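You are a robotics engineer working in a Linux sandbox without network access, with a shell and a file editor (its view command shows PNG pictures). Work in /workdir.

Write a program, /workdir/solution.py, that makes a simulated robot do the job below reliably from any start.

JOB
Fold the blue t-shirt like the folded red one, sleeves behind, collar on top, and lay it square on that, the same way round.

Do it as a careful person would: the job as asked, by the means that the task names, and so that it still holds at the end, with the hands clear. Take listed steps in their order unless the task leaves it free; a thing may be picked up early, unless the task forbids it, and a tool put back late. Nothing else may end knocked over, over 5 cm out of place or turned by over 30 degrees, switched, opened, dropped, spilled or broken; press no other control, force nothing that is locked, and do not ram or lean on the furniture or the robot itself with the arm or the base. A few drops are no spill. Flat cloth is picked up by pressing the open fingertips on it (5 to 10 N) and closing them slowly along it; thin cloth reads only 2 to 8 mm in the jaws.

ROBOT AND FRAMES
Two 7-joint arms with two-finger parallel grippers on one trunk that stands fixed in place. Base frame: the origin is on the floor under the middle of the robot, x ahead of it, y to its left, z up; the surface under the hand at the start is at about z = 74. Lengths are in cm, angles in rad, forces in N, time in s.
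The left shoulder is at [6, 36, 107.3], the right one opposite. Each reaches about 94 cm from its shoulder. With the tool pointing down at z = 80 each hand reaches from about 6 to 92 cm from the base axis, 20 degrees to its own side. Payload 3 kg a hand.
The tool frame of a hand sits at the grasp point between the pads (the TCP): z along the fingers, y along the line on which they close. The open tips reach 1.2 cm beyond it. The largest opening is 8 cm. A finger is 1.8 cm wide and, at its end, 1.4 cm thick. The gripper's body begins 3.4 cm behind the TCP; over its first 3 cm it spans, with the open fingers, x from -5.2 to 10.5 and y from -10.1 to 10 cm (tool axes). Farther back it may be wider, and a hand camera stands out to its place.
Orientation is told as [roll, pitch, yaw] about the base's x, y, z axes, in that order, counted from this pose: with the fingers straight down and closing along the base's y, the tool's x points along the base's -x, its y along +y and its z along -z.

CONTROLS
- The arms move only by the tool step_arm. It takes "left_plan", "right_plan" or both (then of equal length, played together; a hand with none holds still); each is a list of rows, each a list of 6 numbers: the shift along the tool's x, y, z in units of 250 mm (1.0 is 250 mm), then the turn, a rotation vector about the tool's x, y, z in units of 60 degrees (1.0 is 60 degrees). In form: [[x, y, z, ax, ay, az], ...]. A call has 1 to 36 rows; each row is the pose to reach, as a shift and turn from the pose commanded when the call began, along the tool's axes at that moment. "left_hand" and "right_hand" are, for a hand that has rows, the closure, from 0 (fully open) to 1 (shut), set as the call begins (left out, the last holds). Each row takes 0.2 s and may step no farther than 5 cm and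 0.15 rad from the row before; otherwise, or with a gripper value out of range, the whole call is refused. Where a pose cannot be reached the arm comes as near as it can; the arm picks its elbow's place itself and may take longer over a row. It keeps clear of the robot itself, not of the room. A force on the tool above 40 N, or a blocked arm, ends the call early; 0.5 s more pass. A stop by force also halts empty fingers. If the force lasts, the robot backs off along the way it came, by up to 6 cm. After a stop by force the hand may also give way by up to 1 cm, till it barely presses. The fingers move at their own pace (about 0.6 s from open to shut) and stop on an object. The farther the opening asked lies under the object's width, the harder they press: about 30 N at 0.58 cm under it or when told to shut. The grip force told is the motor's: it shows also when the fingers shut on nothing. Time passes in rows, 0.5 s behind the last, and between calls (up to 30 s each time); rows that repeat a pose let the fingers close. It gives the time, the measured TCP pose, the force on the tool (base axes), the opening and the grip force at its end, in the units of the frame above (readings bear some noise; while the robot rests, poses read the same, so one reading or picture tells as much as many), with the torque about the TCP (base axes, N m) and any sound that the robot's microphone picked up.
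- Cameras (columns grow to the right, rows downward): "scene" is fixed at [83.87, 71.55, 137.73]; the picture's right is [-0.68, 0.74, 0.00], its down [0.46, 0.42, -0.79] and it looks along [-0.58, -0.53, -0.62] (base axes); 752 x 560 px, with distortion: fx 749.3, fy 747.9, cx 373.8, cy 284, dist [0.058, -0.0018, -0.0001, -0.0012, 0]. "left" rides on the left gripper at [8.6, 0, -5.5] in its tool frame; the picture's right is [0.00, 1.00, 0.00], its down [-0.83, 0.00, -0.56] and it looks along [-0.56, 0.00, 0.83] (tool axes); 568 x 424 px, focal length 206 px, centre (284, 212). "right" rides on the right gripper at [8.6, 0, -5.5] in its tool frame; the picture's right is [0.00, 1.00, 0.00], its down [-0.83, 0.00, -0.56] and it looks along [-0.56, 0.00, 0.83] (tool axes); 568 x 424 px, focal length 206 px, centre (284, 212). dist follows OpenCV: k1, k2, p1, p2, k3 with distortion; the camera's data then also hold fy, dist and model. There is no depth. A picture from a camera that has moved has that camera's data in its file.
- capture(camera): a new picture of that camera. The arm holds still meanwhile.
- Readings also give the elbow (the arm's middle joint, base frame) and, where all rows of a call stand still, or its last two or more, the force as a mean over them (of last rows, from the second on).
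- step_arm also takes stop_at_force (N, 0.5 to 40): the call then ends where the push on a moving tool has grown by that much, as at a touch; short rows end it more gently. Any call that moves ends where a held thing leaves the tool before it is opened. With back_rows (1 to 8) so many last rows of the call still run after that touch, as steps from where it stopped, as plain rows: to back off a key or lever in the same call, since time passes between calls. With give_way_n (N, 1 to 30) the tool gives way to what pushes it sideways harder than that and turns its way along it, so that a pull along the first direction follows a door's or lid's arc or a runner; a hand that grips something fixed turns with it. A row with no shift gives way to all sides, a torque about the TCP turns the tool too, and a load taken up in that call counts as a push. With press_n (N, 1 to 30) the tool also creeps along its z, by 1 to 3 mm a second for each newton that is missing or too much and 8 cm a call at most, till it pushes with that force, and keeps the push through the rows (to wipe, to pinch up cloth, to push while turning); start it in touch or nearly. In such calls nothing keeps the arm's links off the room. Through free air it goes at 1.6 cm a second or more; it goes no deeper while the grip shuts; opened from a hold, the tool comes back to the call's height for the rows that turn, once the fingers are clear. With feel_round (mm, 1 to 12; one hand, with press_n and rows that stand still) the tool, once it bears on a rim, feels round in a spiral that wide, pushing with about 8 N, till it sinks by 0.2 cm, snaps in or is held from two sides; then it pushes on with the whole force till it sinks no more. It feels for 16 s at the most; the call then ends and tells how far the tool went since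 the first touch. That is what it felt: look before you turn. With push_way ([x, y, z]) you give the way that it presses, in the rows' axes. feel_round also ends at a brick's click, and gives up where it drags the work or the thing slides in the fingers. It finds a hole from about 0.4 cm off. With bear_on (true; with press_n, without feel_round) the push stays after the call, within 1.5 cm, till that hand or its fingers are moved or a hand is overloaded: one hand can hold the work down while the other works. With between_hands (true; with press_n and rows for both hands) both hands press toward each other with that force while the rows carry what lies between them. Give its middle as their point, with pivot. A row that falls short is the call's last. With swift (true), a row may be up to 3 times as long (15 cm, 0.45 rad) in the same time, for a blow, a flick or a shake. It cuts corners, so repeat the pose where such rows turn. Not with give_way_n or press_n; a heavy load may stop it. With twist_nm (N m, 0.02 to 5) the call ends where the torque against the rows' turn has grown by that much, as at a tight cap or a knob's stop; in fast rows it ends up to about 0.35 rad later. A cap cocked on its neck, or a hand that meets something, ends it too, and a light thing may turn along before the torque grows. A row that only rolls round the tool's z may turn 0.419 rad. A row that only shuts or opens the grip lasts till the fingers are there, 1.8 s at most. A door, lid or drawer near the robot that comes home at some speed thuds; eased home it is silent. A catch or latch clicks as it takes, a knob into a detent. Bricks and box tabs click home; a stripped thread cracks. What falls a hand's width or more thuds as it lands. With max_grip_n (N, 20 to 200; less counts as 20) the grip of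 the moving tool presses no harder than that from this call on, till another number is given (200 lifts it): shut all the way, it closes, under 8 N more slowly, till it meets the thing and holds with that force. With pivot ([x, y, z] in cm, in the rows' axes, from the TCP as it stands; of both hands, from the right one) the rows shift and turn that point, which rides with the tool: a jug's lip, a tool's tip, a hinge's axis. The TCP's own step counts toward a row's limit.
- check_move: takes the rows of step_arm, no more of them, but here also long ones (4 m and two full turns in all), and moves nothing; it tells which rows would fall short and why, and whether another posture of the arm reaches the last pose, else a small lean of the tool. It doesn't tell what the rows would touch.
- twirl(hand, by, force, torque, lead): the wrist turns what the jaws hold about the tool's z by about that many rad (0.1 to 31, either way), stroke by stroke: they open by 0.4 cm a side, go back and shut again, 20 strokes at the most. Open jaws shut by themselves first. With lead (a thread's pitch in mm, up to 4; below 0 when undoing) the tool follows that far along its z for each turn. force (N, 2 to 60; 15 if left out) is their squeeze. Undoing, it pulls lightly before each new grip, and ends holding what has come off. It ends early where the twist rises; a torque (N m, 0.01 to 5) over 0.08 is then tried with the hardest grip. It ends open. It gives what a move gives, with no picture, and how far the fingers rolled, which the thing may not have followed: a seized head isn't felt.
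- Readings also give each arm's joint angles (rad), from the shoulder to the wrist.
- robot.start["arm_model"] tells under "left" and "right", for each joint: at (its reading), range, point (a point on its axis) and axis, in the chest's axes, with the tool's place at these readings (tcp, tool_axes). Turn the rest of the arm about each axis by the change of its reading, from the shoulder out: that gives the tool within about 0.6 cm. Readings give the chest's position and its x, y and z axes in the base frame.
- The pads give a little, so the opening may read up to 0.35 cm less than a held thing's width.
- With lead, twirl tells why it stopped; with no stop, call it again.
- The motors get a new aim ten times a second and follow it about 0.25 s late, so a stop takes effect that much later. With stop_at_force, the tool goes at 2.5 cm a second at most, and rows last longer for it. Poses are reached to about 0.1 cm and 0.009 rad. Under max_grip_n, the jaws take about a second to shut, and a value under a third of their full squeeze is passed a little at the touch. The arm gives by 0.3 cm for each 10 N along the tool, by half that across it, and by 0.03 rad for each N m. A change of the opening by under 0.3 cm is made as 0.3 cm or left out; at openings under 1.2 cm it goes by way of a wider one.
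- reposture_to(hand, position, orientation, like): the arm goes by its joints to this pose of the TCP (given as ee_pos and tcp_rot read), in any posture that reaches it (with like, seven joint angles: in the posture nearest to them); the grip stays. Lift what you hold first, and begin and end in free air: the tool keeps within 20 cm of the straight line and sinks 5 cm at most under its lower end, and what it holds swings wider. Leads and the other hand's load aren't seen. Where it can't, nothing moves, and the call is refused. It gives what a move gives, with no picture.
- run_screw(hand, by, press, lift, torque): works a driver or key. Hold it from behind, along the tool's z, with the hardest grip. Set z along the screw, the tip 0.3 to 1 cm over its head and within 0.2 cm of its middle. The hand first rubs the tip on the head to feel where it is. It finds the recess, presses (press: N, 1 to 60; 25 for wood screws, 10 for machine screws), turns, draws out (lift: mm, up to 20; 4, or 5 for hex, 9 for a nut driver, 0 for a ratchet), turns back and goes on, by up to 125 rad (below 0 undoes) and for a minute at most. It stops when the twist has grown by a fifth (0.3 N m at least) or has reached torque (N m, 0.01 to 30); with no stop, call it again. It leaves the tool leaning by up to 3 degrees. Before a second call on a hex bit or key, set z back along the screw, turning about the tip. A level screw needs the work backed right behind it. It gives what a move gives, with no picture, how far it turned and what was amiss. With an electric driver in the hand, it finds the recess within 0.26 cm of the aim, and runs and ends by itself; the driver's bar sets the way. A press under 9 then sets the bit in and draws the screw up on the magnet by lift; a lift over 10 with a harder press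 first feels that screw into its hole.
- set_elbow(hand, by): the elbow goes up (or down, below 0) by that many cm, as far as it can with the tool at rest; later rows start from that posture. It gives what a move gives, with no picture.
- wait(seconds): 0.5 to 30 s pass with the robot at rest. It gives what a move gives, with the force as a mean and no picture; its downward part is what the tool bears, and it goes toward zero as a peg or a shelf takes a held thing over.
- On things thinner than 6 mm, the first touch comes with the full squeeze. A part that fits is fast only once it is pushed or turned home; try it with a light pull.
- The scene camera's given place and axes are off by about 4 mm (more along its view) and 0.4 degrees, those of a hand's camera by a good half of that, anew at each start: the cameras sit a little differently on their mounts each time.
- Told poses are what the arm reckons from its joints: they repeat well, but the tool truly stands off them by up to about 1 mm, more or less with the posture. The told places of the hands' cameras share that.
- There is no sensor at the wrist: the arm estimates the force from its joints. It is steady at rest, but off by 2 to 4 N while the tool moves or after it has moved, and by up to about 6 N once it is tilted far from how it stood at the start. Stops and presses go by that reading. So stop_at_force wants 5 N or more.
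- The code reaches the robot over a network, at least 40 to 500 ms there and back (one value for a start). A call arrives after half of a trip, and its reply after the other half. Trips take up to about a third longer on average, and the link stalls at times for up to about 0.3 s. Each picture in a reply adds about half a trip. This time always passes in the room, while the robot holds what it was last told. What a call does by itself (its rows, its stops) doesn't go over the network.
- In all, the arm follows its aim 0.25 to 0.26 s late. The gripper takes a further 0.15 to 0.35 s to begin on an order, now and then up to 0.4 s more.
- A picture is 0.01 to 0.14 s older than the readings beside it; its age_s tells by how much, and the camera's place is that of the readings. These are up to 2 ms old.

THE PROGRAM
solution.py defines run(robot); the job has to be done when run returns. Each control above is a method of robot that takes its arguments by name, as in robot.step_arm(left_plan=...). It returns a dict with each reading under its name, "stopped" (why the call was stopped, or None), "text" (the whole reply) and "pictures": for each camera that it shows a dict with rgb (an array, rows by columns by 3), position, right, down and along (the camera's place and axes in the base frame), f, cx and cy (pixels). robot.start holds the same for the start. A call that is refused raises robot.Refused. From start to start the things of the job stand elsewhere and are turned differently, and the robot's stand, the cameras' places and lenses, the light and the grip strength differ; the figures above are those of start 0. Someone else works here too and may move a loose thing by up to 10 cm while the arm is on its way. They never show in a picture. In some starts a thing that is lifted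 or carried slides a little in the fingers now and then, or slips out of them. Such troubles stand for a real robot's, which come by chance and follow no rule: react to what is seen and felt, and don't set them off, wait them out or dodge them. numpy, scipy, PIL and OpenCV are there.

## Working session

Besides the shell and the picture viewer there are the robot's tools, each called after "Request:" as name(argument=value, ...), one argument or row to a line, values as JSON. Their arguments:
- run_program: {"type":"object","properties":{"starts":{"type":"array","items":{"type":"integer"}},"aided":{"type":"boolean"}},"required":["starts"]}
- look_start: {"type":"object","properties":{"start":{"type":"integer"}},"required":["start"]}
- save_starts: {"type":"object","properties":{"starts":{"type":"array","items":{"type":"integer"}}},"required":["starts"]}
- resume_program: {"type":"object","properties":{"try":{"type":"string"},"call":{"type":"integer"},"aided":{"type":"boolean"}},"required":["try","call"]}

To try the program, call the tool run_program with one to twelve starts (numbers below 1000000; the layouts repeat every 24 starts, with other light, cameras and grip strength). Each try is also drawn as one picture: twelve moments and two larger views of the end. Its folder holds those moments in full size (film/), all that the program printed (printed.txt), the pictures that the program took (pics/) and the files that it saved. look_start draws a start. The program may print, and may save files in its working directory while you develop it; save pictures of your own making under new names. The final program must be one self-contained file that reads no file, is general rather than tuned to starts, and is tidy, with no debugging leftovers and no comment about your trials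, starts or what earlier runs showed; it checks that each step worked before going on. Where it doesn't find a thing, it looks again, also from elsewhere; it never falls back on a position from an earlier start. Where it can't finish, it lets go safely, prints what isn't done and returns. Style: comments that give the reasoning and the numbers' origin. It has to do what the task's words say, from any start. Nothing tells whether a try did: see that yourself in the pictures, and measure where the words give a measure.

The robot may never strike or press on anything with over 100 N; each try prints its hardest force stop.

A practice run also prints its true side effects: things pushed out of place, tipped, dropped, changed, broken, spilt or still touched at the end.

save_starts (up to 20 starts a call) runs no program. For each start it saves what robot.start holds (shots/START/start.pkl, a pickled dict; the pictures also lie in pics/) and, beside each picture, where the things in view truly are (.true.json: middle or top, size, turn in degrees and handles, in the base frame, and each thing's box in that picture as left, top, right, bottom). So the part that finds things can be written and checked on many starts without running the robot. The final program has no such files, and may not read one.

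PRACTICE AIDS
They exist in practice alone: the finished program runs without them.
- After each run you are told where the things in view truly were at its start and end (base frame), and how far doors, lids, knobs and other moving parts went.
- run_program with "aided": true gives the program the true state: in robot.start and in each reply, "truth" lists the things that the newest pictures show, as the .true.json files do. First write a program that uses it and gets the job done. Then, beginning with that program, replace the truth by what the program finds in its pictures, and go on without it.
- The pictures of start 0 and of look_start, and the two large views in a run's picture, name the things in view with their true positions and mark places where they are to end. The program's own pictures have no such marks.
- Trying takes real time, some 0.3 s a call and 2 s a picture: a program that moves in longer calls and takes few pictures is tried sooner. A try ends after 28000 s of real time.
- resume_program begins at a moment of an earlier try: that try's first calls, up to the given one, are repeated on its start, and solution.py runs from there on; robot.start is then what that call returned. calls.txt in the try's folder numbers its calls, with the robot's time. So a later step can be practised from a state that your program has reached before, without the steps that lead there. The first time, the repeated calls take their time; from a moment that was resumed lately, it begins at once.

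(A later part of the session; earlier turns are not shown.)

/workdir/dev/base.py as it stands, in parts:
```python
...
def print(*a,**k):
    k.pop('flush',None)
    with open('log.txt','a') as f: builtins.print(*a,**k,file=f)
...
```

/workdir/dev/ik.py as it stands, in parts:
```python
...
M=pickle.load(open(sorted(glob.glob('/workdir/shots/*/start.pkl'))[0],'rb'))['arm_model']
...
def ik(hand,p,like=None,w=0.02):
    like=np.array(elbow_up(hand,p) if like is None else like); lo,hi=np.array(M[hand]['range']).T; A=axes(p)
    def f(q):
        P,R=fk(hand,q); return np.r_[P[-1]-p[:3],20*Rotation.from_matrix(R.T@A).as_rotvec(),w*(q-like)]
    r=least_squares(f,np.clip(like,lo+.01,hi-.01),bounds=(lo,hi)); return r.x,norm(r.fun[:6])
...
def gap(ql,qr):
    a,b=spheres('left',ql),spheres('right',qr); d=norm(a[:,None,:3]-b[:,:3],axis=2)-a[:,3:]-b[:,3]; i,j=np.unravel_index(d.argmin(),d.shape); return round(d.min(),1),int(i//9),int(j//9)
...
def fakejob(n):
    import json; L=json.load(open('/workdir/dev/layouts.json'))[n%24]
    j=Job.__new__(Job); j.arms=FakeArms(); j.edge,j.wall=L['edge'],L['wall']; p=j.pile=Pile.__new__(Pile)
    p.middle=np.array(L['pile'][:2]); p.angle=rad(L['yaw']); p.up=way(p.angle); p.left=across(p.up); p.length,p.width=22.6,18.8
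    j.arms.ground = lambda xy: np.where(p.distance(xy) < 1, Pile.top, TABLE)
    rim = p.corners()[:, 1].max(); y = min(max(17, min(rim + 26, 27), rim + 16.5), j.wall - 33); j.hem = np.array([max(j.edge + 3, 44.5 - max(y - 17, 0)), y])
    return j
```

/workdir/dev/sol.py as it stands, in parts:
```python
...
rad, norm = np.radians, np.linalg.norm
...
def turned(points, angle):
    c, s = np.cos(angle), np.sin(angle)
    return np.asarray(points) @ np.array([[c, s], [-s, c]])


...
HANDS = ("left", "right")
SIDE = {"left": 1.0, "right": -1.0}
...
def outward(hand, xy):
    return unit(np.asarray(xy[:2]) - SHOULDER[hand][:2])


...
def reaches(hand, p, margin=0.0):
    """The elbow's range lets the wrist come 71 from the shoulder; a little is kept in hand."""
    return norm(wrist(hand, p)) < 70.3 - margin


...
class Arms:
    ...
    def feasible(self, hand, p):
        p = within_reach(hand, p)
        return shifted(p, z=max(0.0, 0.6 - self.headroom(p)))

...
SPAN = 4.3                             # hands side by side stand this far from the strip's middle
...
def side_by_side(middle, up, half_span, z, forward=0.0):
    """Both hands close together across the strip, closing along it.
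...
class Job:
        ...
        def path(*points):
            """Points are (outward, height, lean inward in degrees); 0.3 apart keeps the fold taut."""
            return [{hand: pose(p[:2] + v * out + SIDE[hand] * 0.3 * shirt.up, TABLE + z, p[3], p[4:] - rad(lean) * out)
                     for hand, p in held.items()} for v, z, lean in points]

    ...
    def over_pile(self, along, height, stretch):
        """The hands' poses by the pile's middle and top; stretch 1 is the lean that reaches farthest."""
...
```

```bash
cd /workdir && for n in 5 3 12 18 21; do echo == $n; cat runs/049_start$n/log.txt; done; python3 -c "
import sys; sys.path.insert(0,'dev')
from ik import *
print(M['left']['range'])"
```

```text
== 5
start dt 4.6 L [0.59, 0.62, 0.43, 1.44, -0.1, 0.75, -0.57] R [-0.11, -0.22, -0.03, 2.42, 0.49, 1.0, -2.02]
(8, 25) dt 0.8 L [0.65, 0.78, 0.25, 1.26, -0.31, 0.48, -0.54] R [-0.04, 0.03, -0.04, 2.24, 0.9, 0.69, -2.36]
(0, 29) dt 1.6 L [0.76, 0.93, -0.02, 1.02, -0.48, 0.27, -0.38] R [-0.05, 0.14, -0.0, 2.07, 1.41, 0.57, -2.79]
(0, 20) dt 0.8 L [0.8, 1.05, -0.12, 1.02, -0.52, 0.14, -0.26] R [-0.07, 0.29, 0.02, 2.07, 1.64, 0.56, -3.06]
(2, 9) dt 0.8 L [0.74, 1.2, 0.01, 0.98, -0.48, 0.16, -0.35] R [-0.06, 0.47, 0.02, 2.05, 1.62, 0.54, -3.1]
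(3, 7) dt 0.9 L [0.7, 1.21, 0.11, 0.99, -0.45, 0.21, -0.43] R [-0.04, 0.49, 0.0, 2.06, 1.51, 0.52, -3.0]
(9, 4.2) dt 1.6 L [0.68, 1.11, 0.2, 1.21, -0.43, 0.24, -0.44] R [-0.02, 0.45, -0.03, 2.2, 1.37, 0.52, -2.89]
== 3
start dt 4.2 L [0.44, 0.36, 0.64, 1.86, 0.07, 0.67, -0.94] R [-0.0, -0.89, -0.06, 2.96, 0.39, 0.95, -1.49]
(8, 25) dt 1.1 L [0.57, 0.56, 0.44, 1.68, -0.2, 0.32, -0.86] R [-0.01, -0.52, 0.02, 2.85, 0.92, 0.36, -2.03]
(0, 29) dt 1.6 L [0.77, 0.68, 0.11, 1.48, -0.5, 0.02, -0.59] R [0.22, -0.32, -0.18, 2.55, 1.96, 0.13, -3.12]
(0, 20) dt 1.8 L [0.88, 0.83, -0.05, 1.47, -0.5, -0.13, -0.5] R [-0.04, -0.13, 0.0, 2.56, 2.38, 0.32, -3.56]
(2, 9) dt 1.8 L [0.78, 0.97, 0.09, 1.45, -0.53, -0.09, -0.56] R [-0.06, 0.13, 0.0, 2.54, 2.42, 0.4, -3.64]
(3, 7) dt 1.1 L [0.69, 0.99, 0.22, 1.45, -0.54, -0.01, -0.61] R [-0.06, 0.17, 0.02, 2.53, 2.33, 0.38, -3.54]
(9, 4.2) dt 1.8 L [0.61, 0.93, 0.34, 1.63, -0.53, 0.05, -0.64] R [-0.04, 0.16, 0.06, 2.63, 2.21, 0.33, -3.39]
== 12
start dt 3.4 L [0.28, 0.5, 0.55, 1.61, 0.12, 0.88, -1.3] R [0.1, -0.27, 0.11, 2.53, 0.51, 0.64, -1.34]
(8, 25) dt 1.2 L [0.38, 0.75, 0.46, 1.36, -0.02, 0.53, -1.32] R [0.12, -0.0, 0.07, 2.4, 0.65, 0.15, -1.6]
(0, 29) dt 2.8 L [0.46, 0.96, 0.41, 1.05, -0.15, 0.24, -1.31] R [0.26, 0.2, -0.07, 1.92, 2.25, -0.09, -3.26]
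(0, 20) dt 1.4 L [0.46, 1.1, 0.41, 1.05, -0.17, 0.12, -1.34] R [0.56, 0.35, -0.45, 1.96, 2.65, 0.11, -3.58]
(2, 9) dt 1.7 L [0.46, 1.21, 0.42, 1.05, -0.17, 0.17, -1.36] R [0.66, 0.56, -0.53, 2.01, 2.41, 0.25, -3.2]
(3, 7) dt 1.8 L [0.44, 1.22, 0.44, 1.06, -0.16, 0.24, -1.37] R [0.6, 0.56, -0.44, 2.02, 2.26, 0.23, -3.06]
(9, 4.2) dt 1.2 L [0.38, 1.08, 0.46, 1.35, -0.15, 0.27, -1.33] R [0.56, 0.51, -0.33, 2.15, 2.06, 0.22, -2.86]
== 18
start dt 4.6 L [0.51, 0.55, 0.52, 1.56, -0.01, 0.77, -0.87] R [-0.04, -0.47, -0.06, 2.67, 0.49, 0.86, -1.74]
(8, 25) dt 1.7 L [0.6, 0.76, 0.36, 1.33, -0.21, 0.45, -0.85] R [0.09, -0.18, -0.13, 2.52, 0.94, 0.42, -2.19]
(0, 29) dt 1.3 L [0.72, 0.94, 0.15, 1.04, -0.35, 0.21, -0.74] R [0.18, -0.03, -0.19, 2.28, 1.69, 0.29, -2.92]
(0, 20) dt 0.8 L [0.75, 1.06, 0.08, 1.04, -0.37, 0.07, -0.68] R [0.16, 0.14, -0.21, 2.26, 2.08, 0.39, -3.32]
(2, 9) dt 1.8 L [0.7, 1.2, 0.19, 1.02, -0.36, 0.12, -0.77] R [0.19, 0.35, -0.24, 2.25, 2.07, 0.45, -3.3]
(3, 7) dt 1.6 L [0.66, 1.22, 0.26, 1.02, -0.35, 0.19, -0.82] R [0.18, 0.38, -0.23, 2.25, 1.96, 0.44, -3.2]
(9, 4.2) dt 1.0 L [0.62, 1.09, 0.32, 1.29, -0.33, 0.21, -0.8] R [0.2, 0.34, -0.21, 2.38, 1.82, 0.41, -3.06]
== 21
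start dt 2.9 L [0.14, 0.2, 0.61, 2.01, 0.31, 0.76, -1.4] R [0.22, -0.38, 0.18, 2.64, 0.54, 0.6, -1.23]
(8, 25) dt 1.0 L [0.23, 0.45, 0.52, 1.83, 0.14, 0.34, -1.4] R [0.21, -0.11, 0.14, 2.54, 0.57, 0.09, -1.43]
(0, 29) dt 3.0 L [0.3, 0.62, 0.44, 1.66, -0.1, -0.02, -1.28] R [0.58, 0.07, -0.32, 2.45, 0.2, -0.34, -1.18]
(0, 20) dt 1.1 L [0.34, 0.77, 0.39, 1.66, -0.14, -0.17, -1.28] R [0.48, 0.3, -0.27, 2.46, 0.02, -0.56, -0.98]
SETBACK an arm fell short ['_run_code', '<module>', 'run', 'run', 'go']
   at L[67.3, -14.4, 87.2] y-109 l[28, -37] w0.00 R[65.2, -23.4, 93.1] y69 l[50, 10] w0.00 elbow [33.11, 23.51, 120.62] F [-0.8, 0.3, 0.8] [-0.5, 1.6, -0.4]
CRASH Traceback (most recent call last):
  File "solution.py", line 1114, in run
    try: f(robot)
         ~^^^^^^^
  File "solution.py", line 1159, in run
    t = arms.last['clock']; arms.go(over(far - back, z, stretch), speed=74); joints(job, str((back, z)), t)
                            ~~~~~~~^^^^^^^^^^^^^^^^^^^^^^^^^^^^^^^^^^^^^^^^
  File "solution.py", line 1078, in _g
    try: return _go(self, *a, **k)
                ~~~^^^^^^^^^^^^^^^
  File "solution.py", line 225, in go
    raise Setback(why or "an arm fell short")
<run_path>.Setback: an arm fell short

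[[-2.86234, 2.86234], [-1.72788, 1.72788], [-2.86234, 2.86234], [0.10472, 3.03687], [-2.86234, 2.86234], [-0.57596, 3.12414], [-3.64774, 2.07694]]
```

```bash
cd /workdir && cat > /tmp/t.py <<'E'
import sys; sys.path.insert(0,'/workdir/dev')
from ik import *
def over(j,along,height,stretch,f):
    pile=j.pile
    poses = side_by_side(pile.middle + along * pile.up, pile.up, SPAN + 0.3, pile.top + height)
    forward, aside = stretch * rad(14) * turned(outward("left", poses["left"]), -pile.angle)
    forward+=rad(35)*stretch
    for hand in HANDS:
        poses[hand][4:] += forward*(1 if hand=='left' else f) * pile.up + SIDE[hand] * aside * pile.left
    return poses
for n in (1,2,3,5,7,9,11,12,18,21,23,6):
    j=fakejob(n)
    far=next((u for u in np.arange(-2,-9,-.25) if reaches('left',j.over_pile(u,20,1)['left'],1.3)),None)
    for f in (1,.5,.3):
        Q=[];G=[];q=None;ql=None;E=0
        for back,z,s in ((20,26,.1),(8,25,.55),(0,29,1),(0,20,1),(2,9,.8),(3,7,.7)):
            P=over(j,far-back,z,s,f); q,e=ik('right',j.arms.feasible('right',P['right']),q); ql,_=ik('left',P['left'],ql); Q.append(q); E=max(E,e); G.append(gap(ql,q)[0])
        Q=np.array(Q); print(n,f,'q6',Q[:,5].round(2),'maxstep',abs(np.diff(Q,axis=0)).max(1).round(2),'q4max',Q[:,3].max().round(2),'q7min',Q[:,6].min().round(2),'gap',min(G),'err',round(E,1))
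E
python3 /tmp/t.py
```

```text
1 1 q6 [0.77 0.19 0.12 0.28 0.38 0.36] maxstep [0.58 1.36 0.45 0.23 0.11] q4max 2.85 q7min -3.56 gap 6.0 err 0.0
1 0.5 q6 [0.82 0.55 0.45 0.37 0.39 0.4 ] maxstep [0.35 0.2  0.43 0.33 0.04] q4max 2.82 q7min -2.65 gap 7.5 err 0.0
1 0.3 q6 [0.84 0.67 0.68 0.55 0.47 0.46] maxstep [0.37 0.22 0.27 0.31 0.03] q4max 2.81 q7min -2.41 gap 7.8 err 0.0
2 1 q6 [0.46 0.09 0.19 0.3  0.3  0.23] maxstep [0.62 1.35 0.46 0.24 0.06] q4max 2.7 q7min -0.63 gap 5.4 err 0.0
2 0.5 q6 [ 0.5   0.3   0.21 -0.03 -0.23 -0.23] maxstep [0.21 0.2  0.25 0.27 0.05] q4max 2.69 q7min -0.9 gap 6.8 err 0.0
2 0.3 q6 [0.51 0.4  0.41 0.21 0.07 0.06] maxstep [0.23 0.16 0.33 0.57 0.08] q4max 2.68 q7min -1.86 gap 5.3 err 0.0
3 1 q6 [ 0.94  0.23 -0.31 -0.58 -0.58 -0.58] maxstep [0.71 0.61 0.66 0.42 0.08] q4max 2.96 q7min -1.77 gap 6.0 err 0.8
3 0.5 q6 [0.94 0.57 0.44 0.34 0.4  0.42] maxstep [0.4  0.18 0.49 0.42 0.04] q4max 2.95 q7min -2.76 gap 7.5 err 0.0
3 0.3 q6 [0.96 0.7  0.68 0.53 0.47 0.46] maxstep [0.42 0.22 0.29 0.39 0.04] q4max 2.94 q7min -2.52 gap 7.8 err 0.0
5 1 q6 [1.   0.69 0.57 0.55 0.52 0.51] maxstep [0.42 0.5  0.27 0.18 0.1 ] q4max 2.42 q7min -3.09 gap 6.4 err 0.0
5 0.5 q6 [1.04 0.91 0.87 0.74 0.64 0.63] maxstep [0.29 0.22 0.16 0.16 0.02] q4max 2.39 q7min -2.49 gap 7.9 err 0.0
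5 0.3 q6 [1.06 1.   1.04 0.9  0.75 0.73] maxstep [0.32 0.28 0.15 0.15 0.02] q4max 2.38 q7min -2.33 gap 7.9 err 0.0
7 1 q6 [1.1  0.8  0.73 0.71 0.66 0.63] maxstep [0.44 0.48 0.26 0.2  0.07] q4max 2.58 q7min -3.19 gap 6.7 err 0.0
7 0.5 q6 [1.13 0.98 0.97 0.84 0.71 0.69] maxstep [0.3  0.2  0.17 0.18 0.03] q4max 2.55 q7min -2.67 gap 7.9 err 0.0
7 0.3 q6 [1.15 1.06 1.11 0.96 0.79 0.76] maxstep [0.33 0.25 0.15 0.17 0.03] q4max 2.54 q7min -2.51 gap 7.9 err 0.0
9 1 q6 [1.29 1.16 1.14 1.04 0.91 0.88] maxstep [0.35 0.33 0.15 0.16 0.06] q4max 2.21 q7min -3.01 gap 6.4 err 0.0
9 0.5 q6 [1.31 1.28 1.33 1.18 1.01 0.98] maxstep [0.25 0.23 0.15 0.17 0.03] q4max 2.19 q7min -2.68 gap 6.3 err 0.0
9 0.3 q6 [1.32 1.34 1.44 1.29 1.09 1.04] maxstep [0.29 0.29 0.16 0.2  0.04] q4max 2.19 q7min -2.58 gap 6.2 err 0.0
11 1 q6 [ 0.64  0.07 -0.39 -0.58 -0.58 -0.58] maxstep [0.57 0.45 1.02 0.26 0.05] q4max 2.85 q7min -1.33 gap 5.7 err 1.5
11 0.5 q6 [0.69 0.41 0.29 0.19 0.25 0.27] maxstep [0.31 0.17 0.65 0.49 0.04] q4max 2.82 q7min -2.58 gap 7.1 err 0.0
11 0.3 q6 [0.71 0.54 0.54 0.39 0.34 0.34] maxstep [0.33 0.21 0.35 0.44 0.05] q4max 2.81 q7min -2.29 gap 7.7 err 0.0
12 1 q6 [0.62 0.15 0.   0.2  0.31 0.3 ] maxstep [0.47 1.37 0.41 0.16 0.14] q4max 2.54 q7min -3.22 gap 5.6 err 0.0
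12 0.5 q6 [0.67 0.48 0.38 0.23 0.15 0.17] maxstep [0.27 0.18 0.29 0.26 0.03] q4max 2.52 q7min -2.15 gap 7.0 err 0.0
12 0.3 q6 [0.7  0.62 0.62 0.47 0.34 0.33] maxstep [0.28 0.22 0.18 0.21 0.03] q4max 2.51 q7min -1.95 gap 7.7 err 0.0
18 1 q6 [0.85 0.42 0.29 0.38 0.43 0.42] maxstep [0.48 0.77 0.39 0.2  0.11] q4max 2.68 q7min -3.32 gap 6.1 err 0.0
18 0.5 q6 [0.9  0.69 0.62 0.52 0.46 0.46] maxstep [0.32 0.2  0.26 0.2  0.03] q4max 2.65 q7min -2.56 gap 7.5 err 0.0
18 0.3 q6 [0.92 0.81 0.82 0.68 0.56 0.55] maxstep [0.34 0.24 0.18 0.19 0.03] q4max 2.64 q7min -2.35 gap 7.8 err 0.0
21 1 q6 [ 0.56  0.07 -0.34 -0.57 -0.58 -0.54] maxstep [0.49 0.41 0.23 0.21 0.06] q4max 2.65 q7min -1.29 gap 5.6 err 0.3
21 0.5 q6 [0.61 0.4  0.3  0.15 0.13 0.14] maxstep [0.26 0.16 0.45 0.44 0.03] q4max 2.63 q7min -2.31 gap 7.1 err 0.0
21 0.3 q6 [0.63 0.53 0.54 0.39 0.28 0.28] maxstep [0.28 0.2  0.26 0.31 0.03] q4max 2.62 q7min -2.03 gap 7.7 err 0.0
23 1 q6 [0.97 0.64 0.48 0.45 0.44 0.44] maxstep [0.37 0.49 0.28 0.17 0.11] q4max 2.3 q7min -3.0 gap 6.3 err 0.0
23 0.5 q6 [1.01 0.89 0.84 0.7  0.61 0.61] maxstep [0.29 0.23 0.15 0.15 0.02] q4max 2.27 q7min -2.36 gap 7.8 err 0.0
23 0.3 q6 [1.03 0.99 1.03 0.89 0.75 0.73] maxstep [0.35 0.3  0.15 0.14 0.02] q4max 2.26 q7min -2.21 gap 7.9 err 0.0
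6 1 q6 [0.97 0.45 0.34 0.45 0.52 0.51] maxstep [0.51 0.79 0.41 0.25 0.08] q4max 2.87 q7min -3.37 gap 6.5 err 0.0
6 0.5 q6 [1.01 0.73 0.66 0.56 0.53 0.52] maxstep [0.38 0.21 0.3  0.26 0.04] q4max 2.84 q7min -2.72 gap 7.9 err 0.0
6 0.3 q6 [1.02 0.83 0.85 0.71 0.6  0.58] maxstep [0.4  0.23 0.22 0.25 0.03] q4max 2.83 q7min -2.53 gap 7.9 err 0.0
```

```bash
cd /workdir && cut -c1-330 runs/048_start0/log.txt | grep -v "^   fit" | head -75; echo; sed -n 14,24p runs/048_start23/log.txt | cut -c1-330
```

```text
p1 left t 6.5 top 81.1 own [[53.0, 31.4, 74.2], [56.1, 36.7, 74.2], [52.7, 39.4, 75.0], [57.9, 26.7, 74.1]] neck [63.9, 34.5, 75.5]
p2 right t 14.0 top 81.1 own [[53.0, 31.4, 74.2], [56.1, 36.7, 74.2], [52.7, 39.4, 75.0], [57.9, 26.7, 74.1]] neck [63.9, 34.5, 75.5]
   survey 29.75 84.0 [62.6, -2.6] 27.26 22.69 19.02 hem [34.0, 27.5]
p3 left t 21.2 top 81.1 own [[53.0, 31.4, 74.2], [56.1, 36.7, 74.2], [52.7, 39.4, 75.0], [57.9, 26.7, 74.1]] neck [63.9, 34.5, 75.5]
p4 left t 23.5 top 81.1 own [[53.0, 31.4, 74.2], [56.1, 36.7, 74.2], [52.7, 39.4, 75.0], [57.9, 26.7, 74.1]] neck [63.9, 34.5, 75.5]
lay_by_ends
   pinch L[58.1, 24.0, 76.2] y3 l[0, 0] w0.47 R[42.0, -36.0, 106.0] y0 l[0, 0] w8.00
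p5 right t 48.6 top 86.0 own [[42.2, 25.9, 74.5], [61.1, 29.0, 74.1], [66.4, 29.2, 75.3], [31.1, 28.9, 80.4]] neck [44.7, 22.9, 76.8]
SETBACK a move was refused: row 1 steps farther than a row can; nothing moved ['lay_by_ends', 'pinch', 'go']
   at L[30.5, 31.2, 84.9] y19 l[-38, 7] w0.47 R[64.7, 29.4, 75.9] y238 l[22, 36] w4.41 elbow [14.59, 34.31, 138.8] F [0.2, 1.4, -0.7] [0.5, -0.2, 5.7]
set_down
SETBACK a move was refused: row 1 steps farther than a row can; nothing moved ['run', 'set_down', 'clear_hands', 'go']
   at L[42.0, 36.0, 106.0] y0 l[0, 0] w5.04 R[64.7, 29.4, 75.9] y238 l[22, 36] w4.41 elbow [-4.28, 36.09, 138.29] F [0.9, -0.4, 1.5] [0.4, 0.9, 5.9]
SETBACK a move was refused: row 1 steps farther than a row can; nothing moved ['run', 'set_down', 'clear_hands', 'go']
   at L[42.0, 36.0, 106.0] y0 l[0, 0] w5.04 R[64.7, 31.4, 78.9] y238 l[22, 36] w4.40 elbow [-4.28, 36.09, 138.29] F [0.6, -0.3, 1.6] [1.3, 1.5, 0.2]
   REFUSED right [64.7, 33.4, 81.9] [238.9, 21.6, 36.1] it found no way there; nothing moved L[42.0, 36.0, 106.0] y0 l[0, 0] w5.04 R[64.7, 31.4, 78.9] y238 l[22, 36] w4.40
p6 left t 76.3 top 78.7 own [[42.3, 25.9, 74.4], [61.0, 29.2, 74.2], [66.6, 29.7, 75.2], [29.0, 27.0, 69.5]] neck [44.7, 23.1, 76.9]
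p7 left t 78.4 top 78.7 own [[42.3, 25.9, 74.4], [61.0, 29.2, 74.2], [66.6, 29.7, 75.2], [29.0, 27.0, 69.5]] neck [44.7, 23.1, 76.9]
p8 left t 81.0 top 78.7 own [[42.3, 25.9, 74.4], [61.0, 29.2, 74.2], [66.6, 29.7, 75.2], [29.0, 27.0, 69.5]] neck [44.7, 23.1, 76.9]
p9 left t 83.1 top 78.7 own [[42.3, 25.9, 74.4], [61.0, 29.2, 74.2], [66.6, 29.7, 75.2], [29.0, 27.0, 69.5]] neck [44.7, 23.1, 76.9]
lay_by_ends
   pinch L[63.2, 31.6, 75.8] y-75 l[0, 0] w0.62 R[42.0, -36.0, 106.0] y0 l[0, 0] w4.40
p10 right t 114.4 top 86.0 own [[67.3, 16.4, 74.2], [45.2, 22.3, 74.2], [29.0, 29.3, 84.1], [67.7, 30.1, 74.1]] neck [43.9, 29.9, 74.2]
   pinch L[30.5, 31.2, 84.8] y-161 l[-38, 7] w0.59 R[67.1, 17.0, 76.3] y79 l[15, -3] w0.23
SETBACK stopped in row 2 (left hand): the held thing left the tool; the commanded pose is now the measured one ['lay_by_ends', 'lay_away', 'hang', 'go']
   at L[33.7, 53.2, 112.0] y-50 l[0, 0] w0.00 R[33.6, 2.0, 111.7] y29 l[0, 0] w0.23 elbow [-9.7, 32.8, 135.71] F [1.1, 1.2, 1.5] [3.1, 1.8, 1.4]
set_down
SETBACK an arm fell short ['run', 'run', 'set_down', 'go']
   at L[42.0, 36.0, 106.0] y0 l[0, 0] w5.04 R[49.0, 23.5, 116.0] y30 l[8, 9] w0.23 elbow [-4.4, 35.91, 138.3] F [0.9, 1.0, -0.6] [0.9, 0.1, -0.8]
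p11 left t 156.4 top 85.2 own [[57.8, 14.1, 74.4], [56.8, 19.3, 74.2], [35.5, 21.6, 74.8], [53.7, 33.5, 74.1]] neck [53.9, 22.3, 74.5]
p12 left t 158.8 top 85.2 own [[57.8, 14.1, 74.4], [56.8, 19.3, 74.2], [35.5, 21.6, 74.8], [53.7, 33.5, 74.1]] neck [53.9, 22.3, 74.5]
lay_by_ends
   pinch L[60.1, 20.2, 77.1] y69 l[0, 0] w0.31 R[42.0, -36.0, 106.0] y0 l[0, 0] w4.97
p13 right t 186.0 top 86.2 own [[29.8, 24.6, 81.5], [52.5, 29.5, 79.6], [64.9, 20.9, 74.5], [44.7, 32.6, 74.1]] neck [57.9, 26.2, 77.0]
   pinch L[30.5, 31.3, 84.6] y18 l[-38, 7] w0.30 R[63.0, 19.9, 75.8] y79 l[8, 1] w0.23
   hang 44.25
SETBACK stopped in row 14 (right hand): the force on the tool passed its limit at 40 N (the readings are from after the stop); the commanded pose is now the measured one ['lay_by_ends', 'lay_away', 'sweep', 'go']
   at L[64.8, 49.7, 77.6] y-49 l[-1, 0] w0.30 R[65.2, 5.8, 79.7] y30 l[1, 1] w0.24 elbow [31.31, 39.8, 127.6] F [0.7, -1.5, -0.2] [2.4, 1.3, 4.7]
set_down
p14 left t 231.0 top 79.9 own [[58.7, 44.3, 75.4], [60.7, 27.2, 74.2], [65.4, 6.9, 78.3], [46.2, 45.4, 74.8]] neck [49.4, 21.2, 74.2]
lay_by_corners
p15 left t 233.3 top 79.9 own [[58.7, 44.3, 75.4], [60.7, 27.2, 74.2], [65.4, 6.9, 78.3], [46.2, 45.4, 74.8]] neck [49.4, 21.2, 74.2]
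lay_by_ends
   pinch L[61.6, 48.1, 75.8] y-5 l[0, 0] w0.41 R[42.0, -36.0, 106.0] y0 l[0, 0] w5.03
p16 right t 262.1 top 86.3 own [[30.7, 34.2, 81.1], [43.3, 28.0, 74.1], [62.1, 29.3, 74.1], [50.8, 21.0, 76.6]] neck [57.3, 20.5, 74.2]
   REFUSED right [60.3, 23.8, 87.4] [79.0, 1.9, 9.8] it found no way there; nothing moved L[30.5, 31.1, 84.9] y-160 l[-38, 7] w0.39 R[57.9, 20.0, 105.9] y44 l[4, 4] w5.03
SETBACK an arm fell short ['lay_by_ends', 'hover', 'fly', 'go']
   at L[30.5, 31.1, 84.9] y-160 l[-38, 7] w0.39 R[58.5, 21.0, 100.9] y54 l[4, 6] w5.03 elbow [14.8, 34.41, 138.7] F [2.9, 0.5, -0.7] [1.7, -0.1, 2.2]
set_down
p17 left t 281.6 top 78.8 own [[27.9, 33.2, 65.6], [43.3, 28.0, 74.1], [62.1, 29.3, 74.1], [50.3, 20.9, 76.4]] neck [57.3, 20.5, 74.2]
p18 left t 283.8 top 78.8 own [[27.9, 33.2, 65.6], [43.3, 28.0, 74.1], [62.1, 29.3, 74.1], [50.3, 20.9, 76.4]] neck [57.3, 20.5, 74.2]
p19 left t 286.4 top 78.8 own [[27.9, 33.2, 65.6], [43.3, 28.0, 74.1], [62.1, 29.3, 74.1], [50.3, 20.9, 76.4]] neck [57.3, 20.5, 74.2]
p20 left t 288.4 top 78.8 own [[27.9, 33.2, 65.6], [43.3, 28.0, 74.1], [62.1, 29.3, 74.1], [50.3, 20.9, 76.4]] neck [57.3, 20.5, 74.2]
lay_by_ends
   pinch L[63.3, 34.2, 75.9] y-66 l[0, 0] w0.74 R[42.0, -36.0, 106.0] y0 l[0, 0] w5.03
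p21 right t 319.3 top 85.6 own [[61.2, 33.5, 74.2], [52.6, 21.0, 74.2], [25.5, 28.5, 81.7], [53.1, 24.7, 74.1]] neck [34.4, 33.0, 74.7]
   REFUSED right [63.1, 28.9, 87.4] [239.0, 17.5, 29.1] it found no way there; nothing moved L[30.5, 31.2, 84.8] y-161 l[-38, 7] w0.66 R[57.8, 20.0, 106.0] y44 l[4, 4] w5.03
   pinch L[30.5, 31.1, 84.8] y-161 l[-38, 7] w0.66 R[63.3, 29.3, 76.2] y238 l[19, 32] w0.66
   hang 34.1
p22 left t 361.2 top 79.0 own [[62.4, 9.5, 74.7], [54.6, 14.9, 75.2], [64.6, 38.2, 76.0], [39.0, 20.5, 74.6]] neck [56.0, 34.2, 74.8]
lay_by_corners
   pinch L[65.6, 42.9, 76.1] y-16 l[0, 0] w0.51 R[42.0, 21.6, 75.5] y110 l[0, 0] w0.31
   hang 36.63
p23 left t 398.6 top 78.1 own [[35.5, 13.2, 75.3], [35.4, 42.9, 74.6], [64.3, 45.9, 74.8], [68.0, 9.1, 76.6]] neck [68.8, 33.5, 74.2]
   hem [35.8, 42.8] [35.5, 13.8] [1.0, 0.0]
lay_by_hem
   pinch L[37.8, 40.8, 75.5] y-134 l[0, 0] w0.33 R[37.6, 15.9, 75.5] y134 l[0, 0] w0.31
   hang 27.26
p24 left t 442.9 top 78.0 own [[33.6, 12.1, 74.8], [34.2, 42.2, 75.1], [63.1, 45.1, 74.7], [62.6, 10.0, 74.1]] neck [75.5, 29.2, 74.2]
   hem [33.8, 42.0] [34.2, 12.5] [1.0, 0.0]
p25 left t 446.0 top 78.0 own [[33.6, 12.1, 74.8], [34.2, 42.2, 75.1], [63.1, 45.1, 74.7], [62.6, 10.0, 74.1]] neck [75.5, 29.2, 74.2]
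   neckline 0.017
lay_by_hem
lay_by_ends
   pinch L[66.0, 12.2, 75.8] y-58 l[0, 0] w0.69 R[42.0, -36.0, 106.0] y0 l[0, 0] w4.00

lay_by_corners
   pinch L[87.0, 27.9, 75.6] y-194 l[12, -3] w0.43 R[65.2, 18.6, 75.7] y76 l[3, 7] w0.27
   hang 27.52
p7 left t 112.6 top 77.0 own [[83.9, 1.8, 74.4], [55.7, 0.2, 75.7], [61.5, 1.2, 74.7], [79.1, 32.8, 74.1]] neck [77.3, 7.0, 75.9]
   fit [65.6, 42.0] 95.33 area 661.44 stray 0.0 hem/col/sides/sh [0.8, 0.0, 0.4, 0.9, 0.0, 0.0]
   hem [55.0, 0.3] [84.0, 2.0] [-0.1, 1.0]
lay_by_hem
SETBACK an arm fell short ['lay_by_hem', 'take_two', 'pinch', 'go']
   at L[83.0, 2.9, 83.4] y-131 l[21, 0] w4.02 R[55.9, -5.7, 82.5] y-41 l[0, 0] w3.98 elbow [38.11, 30.38, 109.3] F [0.1, -2.4, -1.1] [1.7, -0.6, 1.2]
set_down
p8 left t 139.2 top 77.0 own [[83.9, 1.8, 74.4], [55.7, 0.2, 75.7], [61.5, 1.2, 74.7], [79.1, 32.8, 74.1]] neck [77.3, 7.0, 75.9]
```

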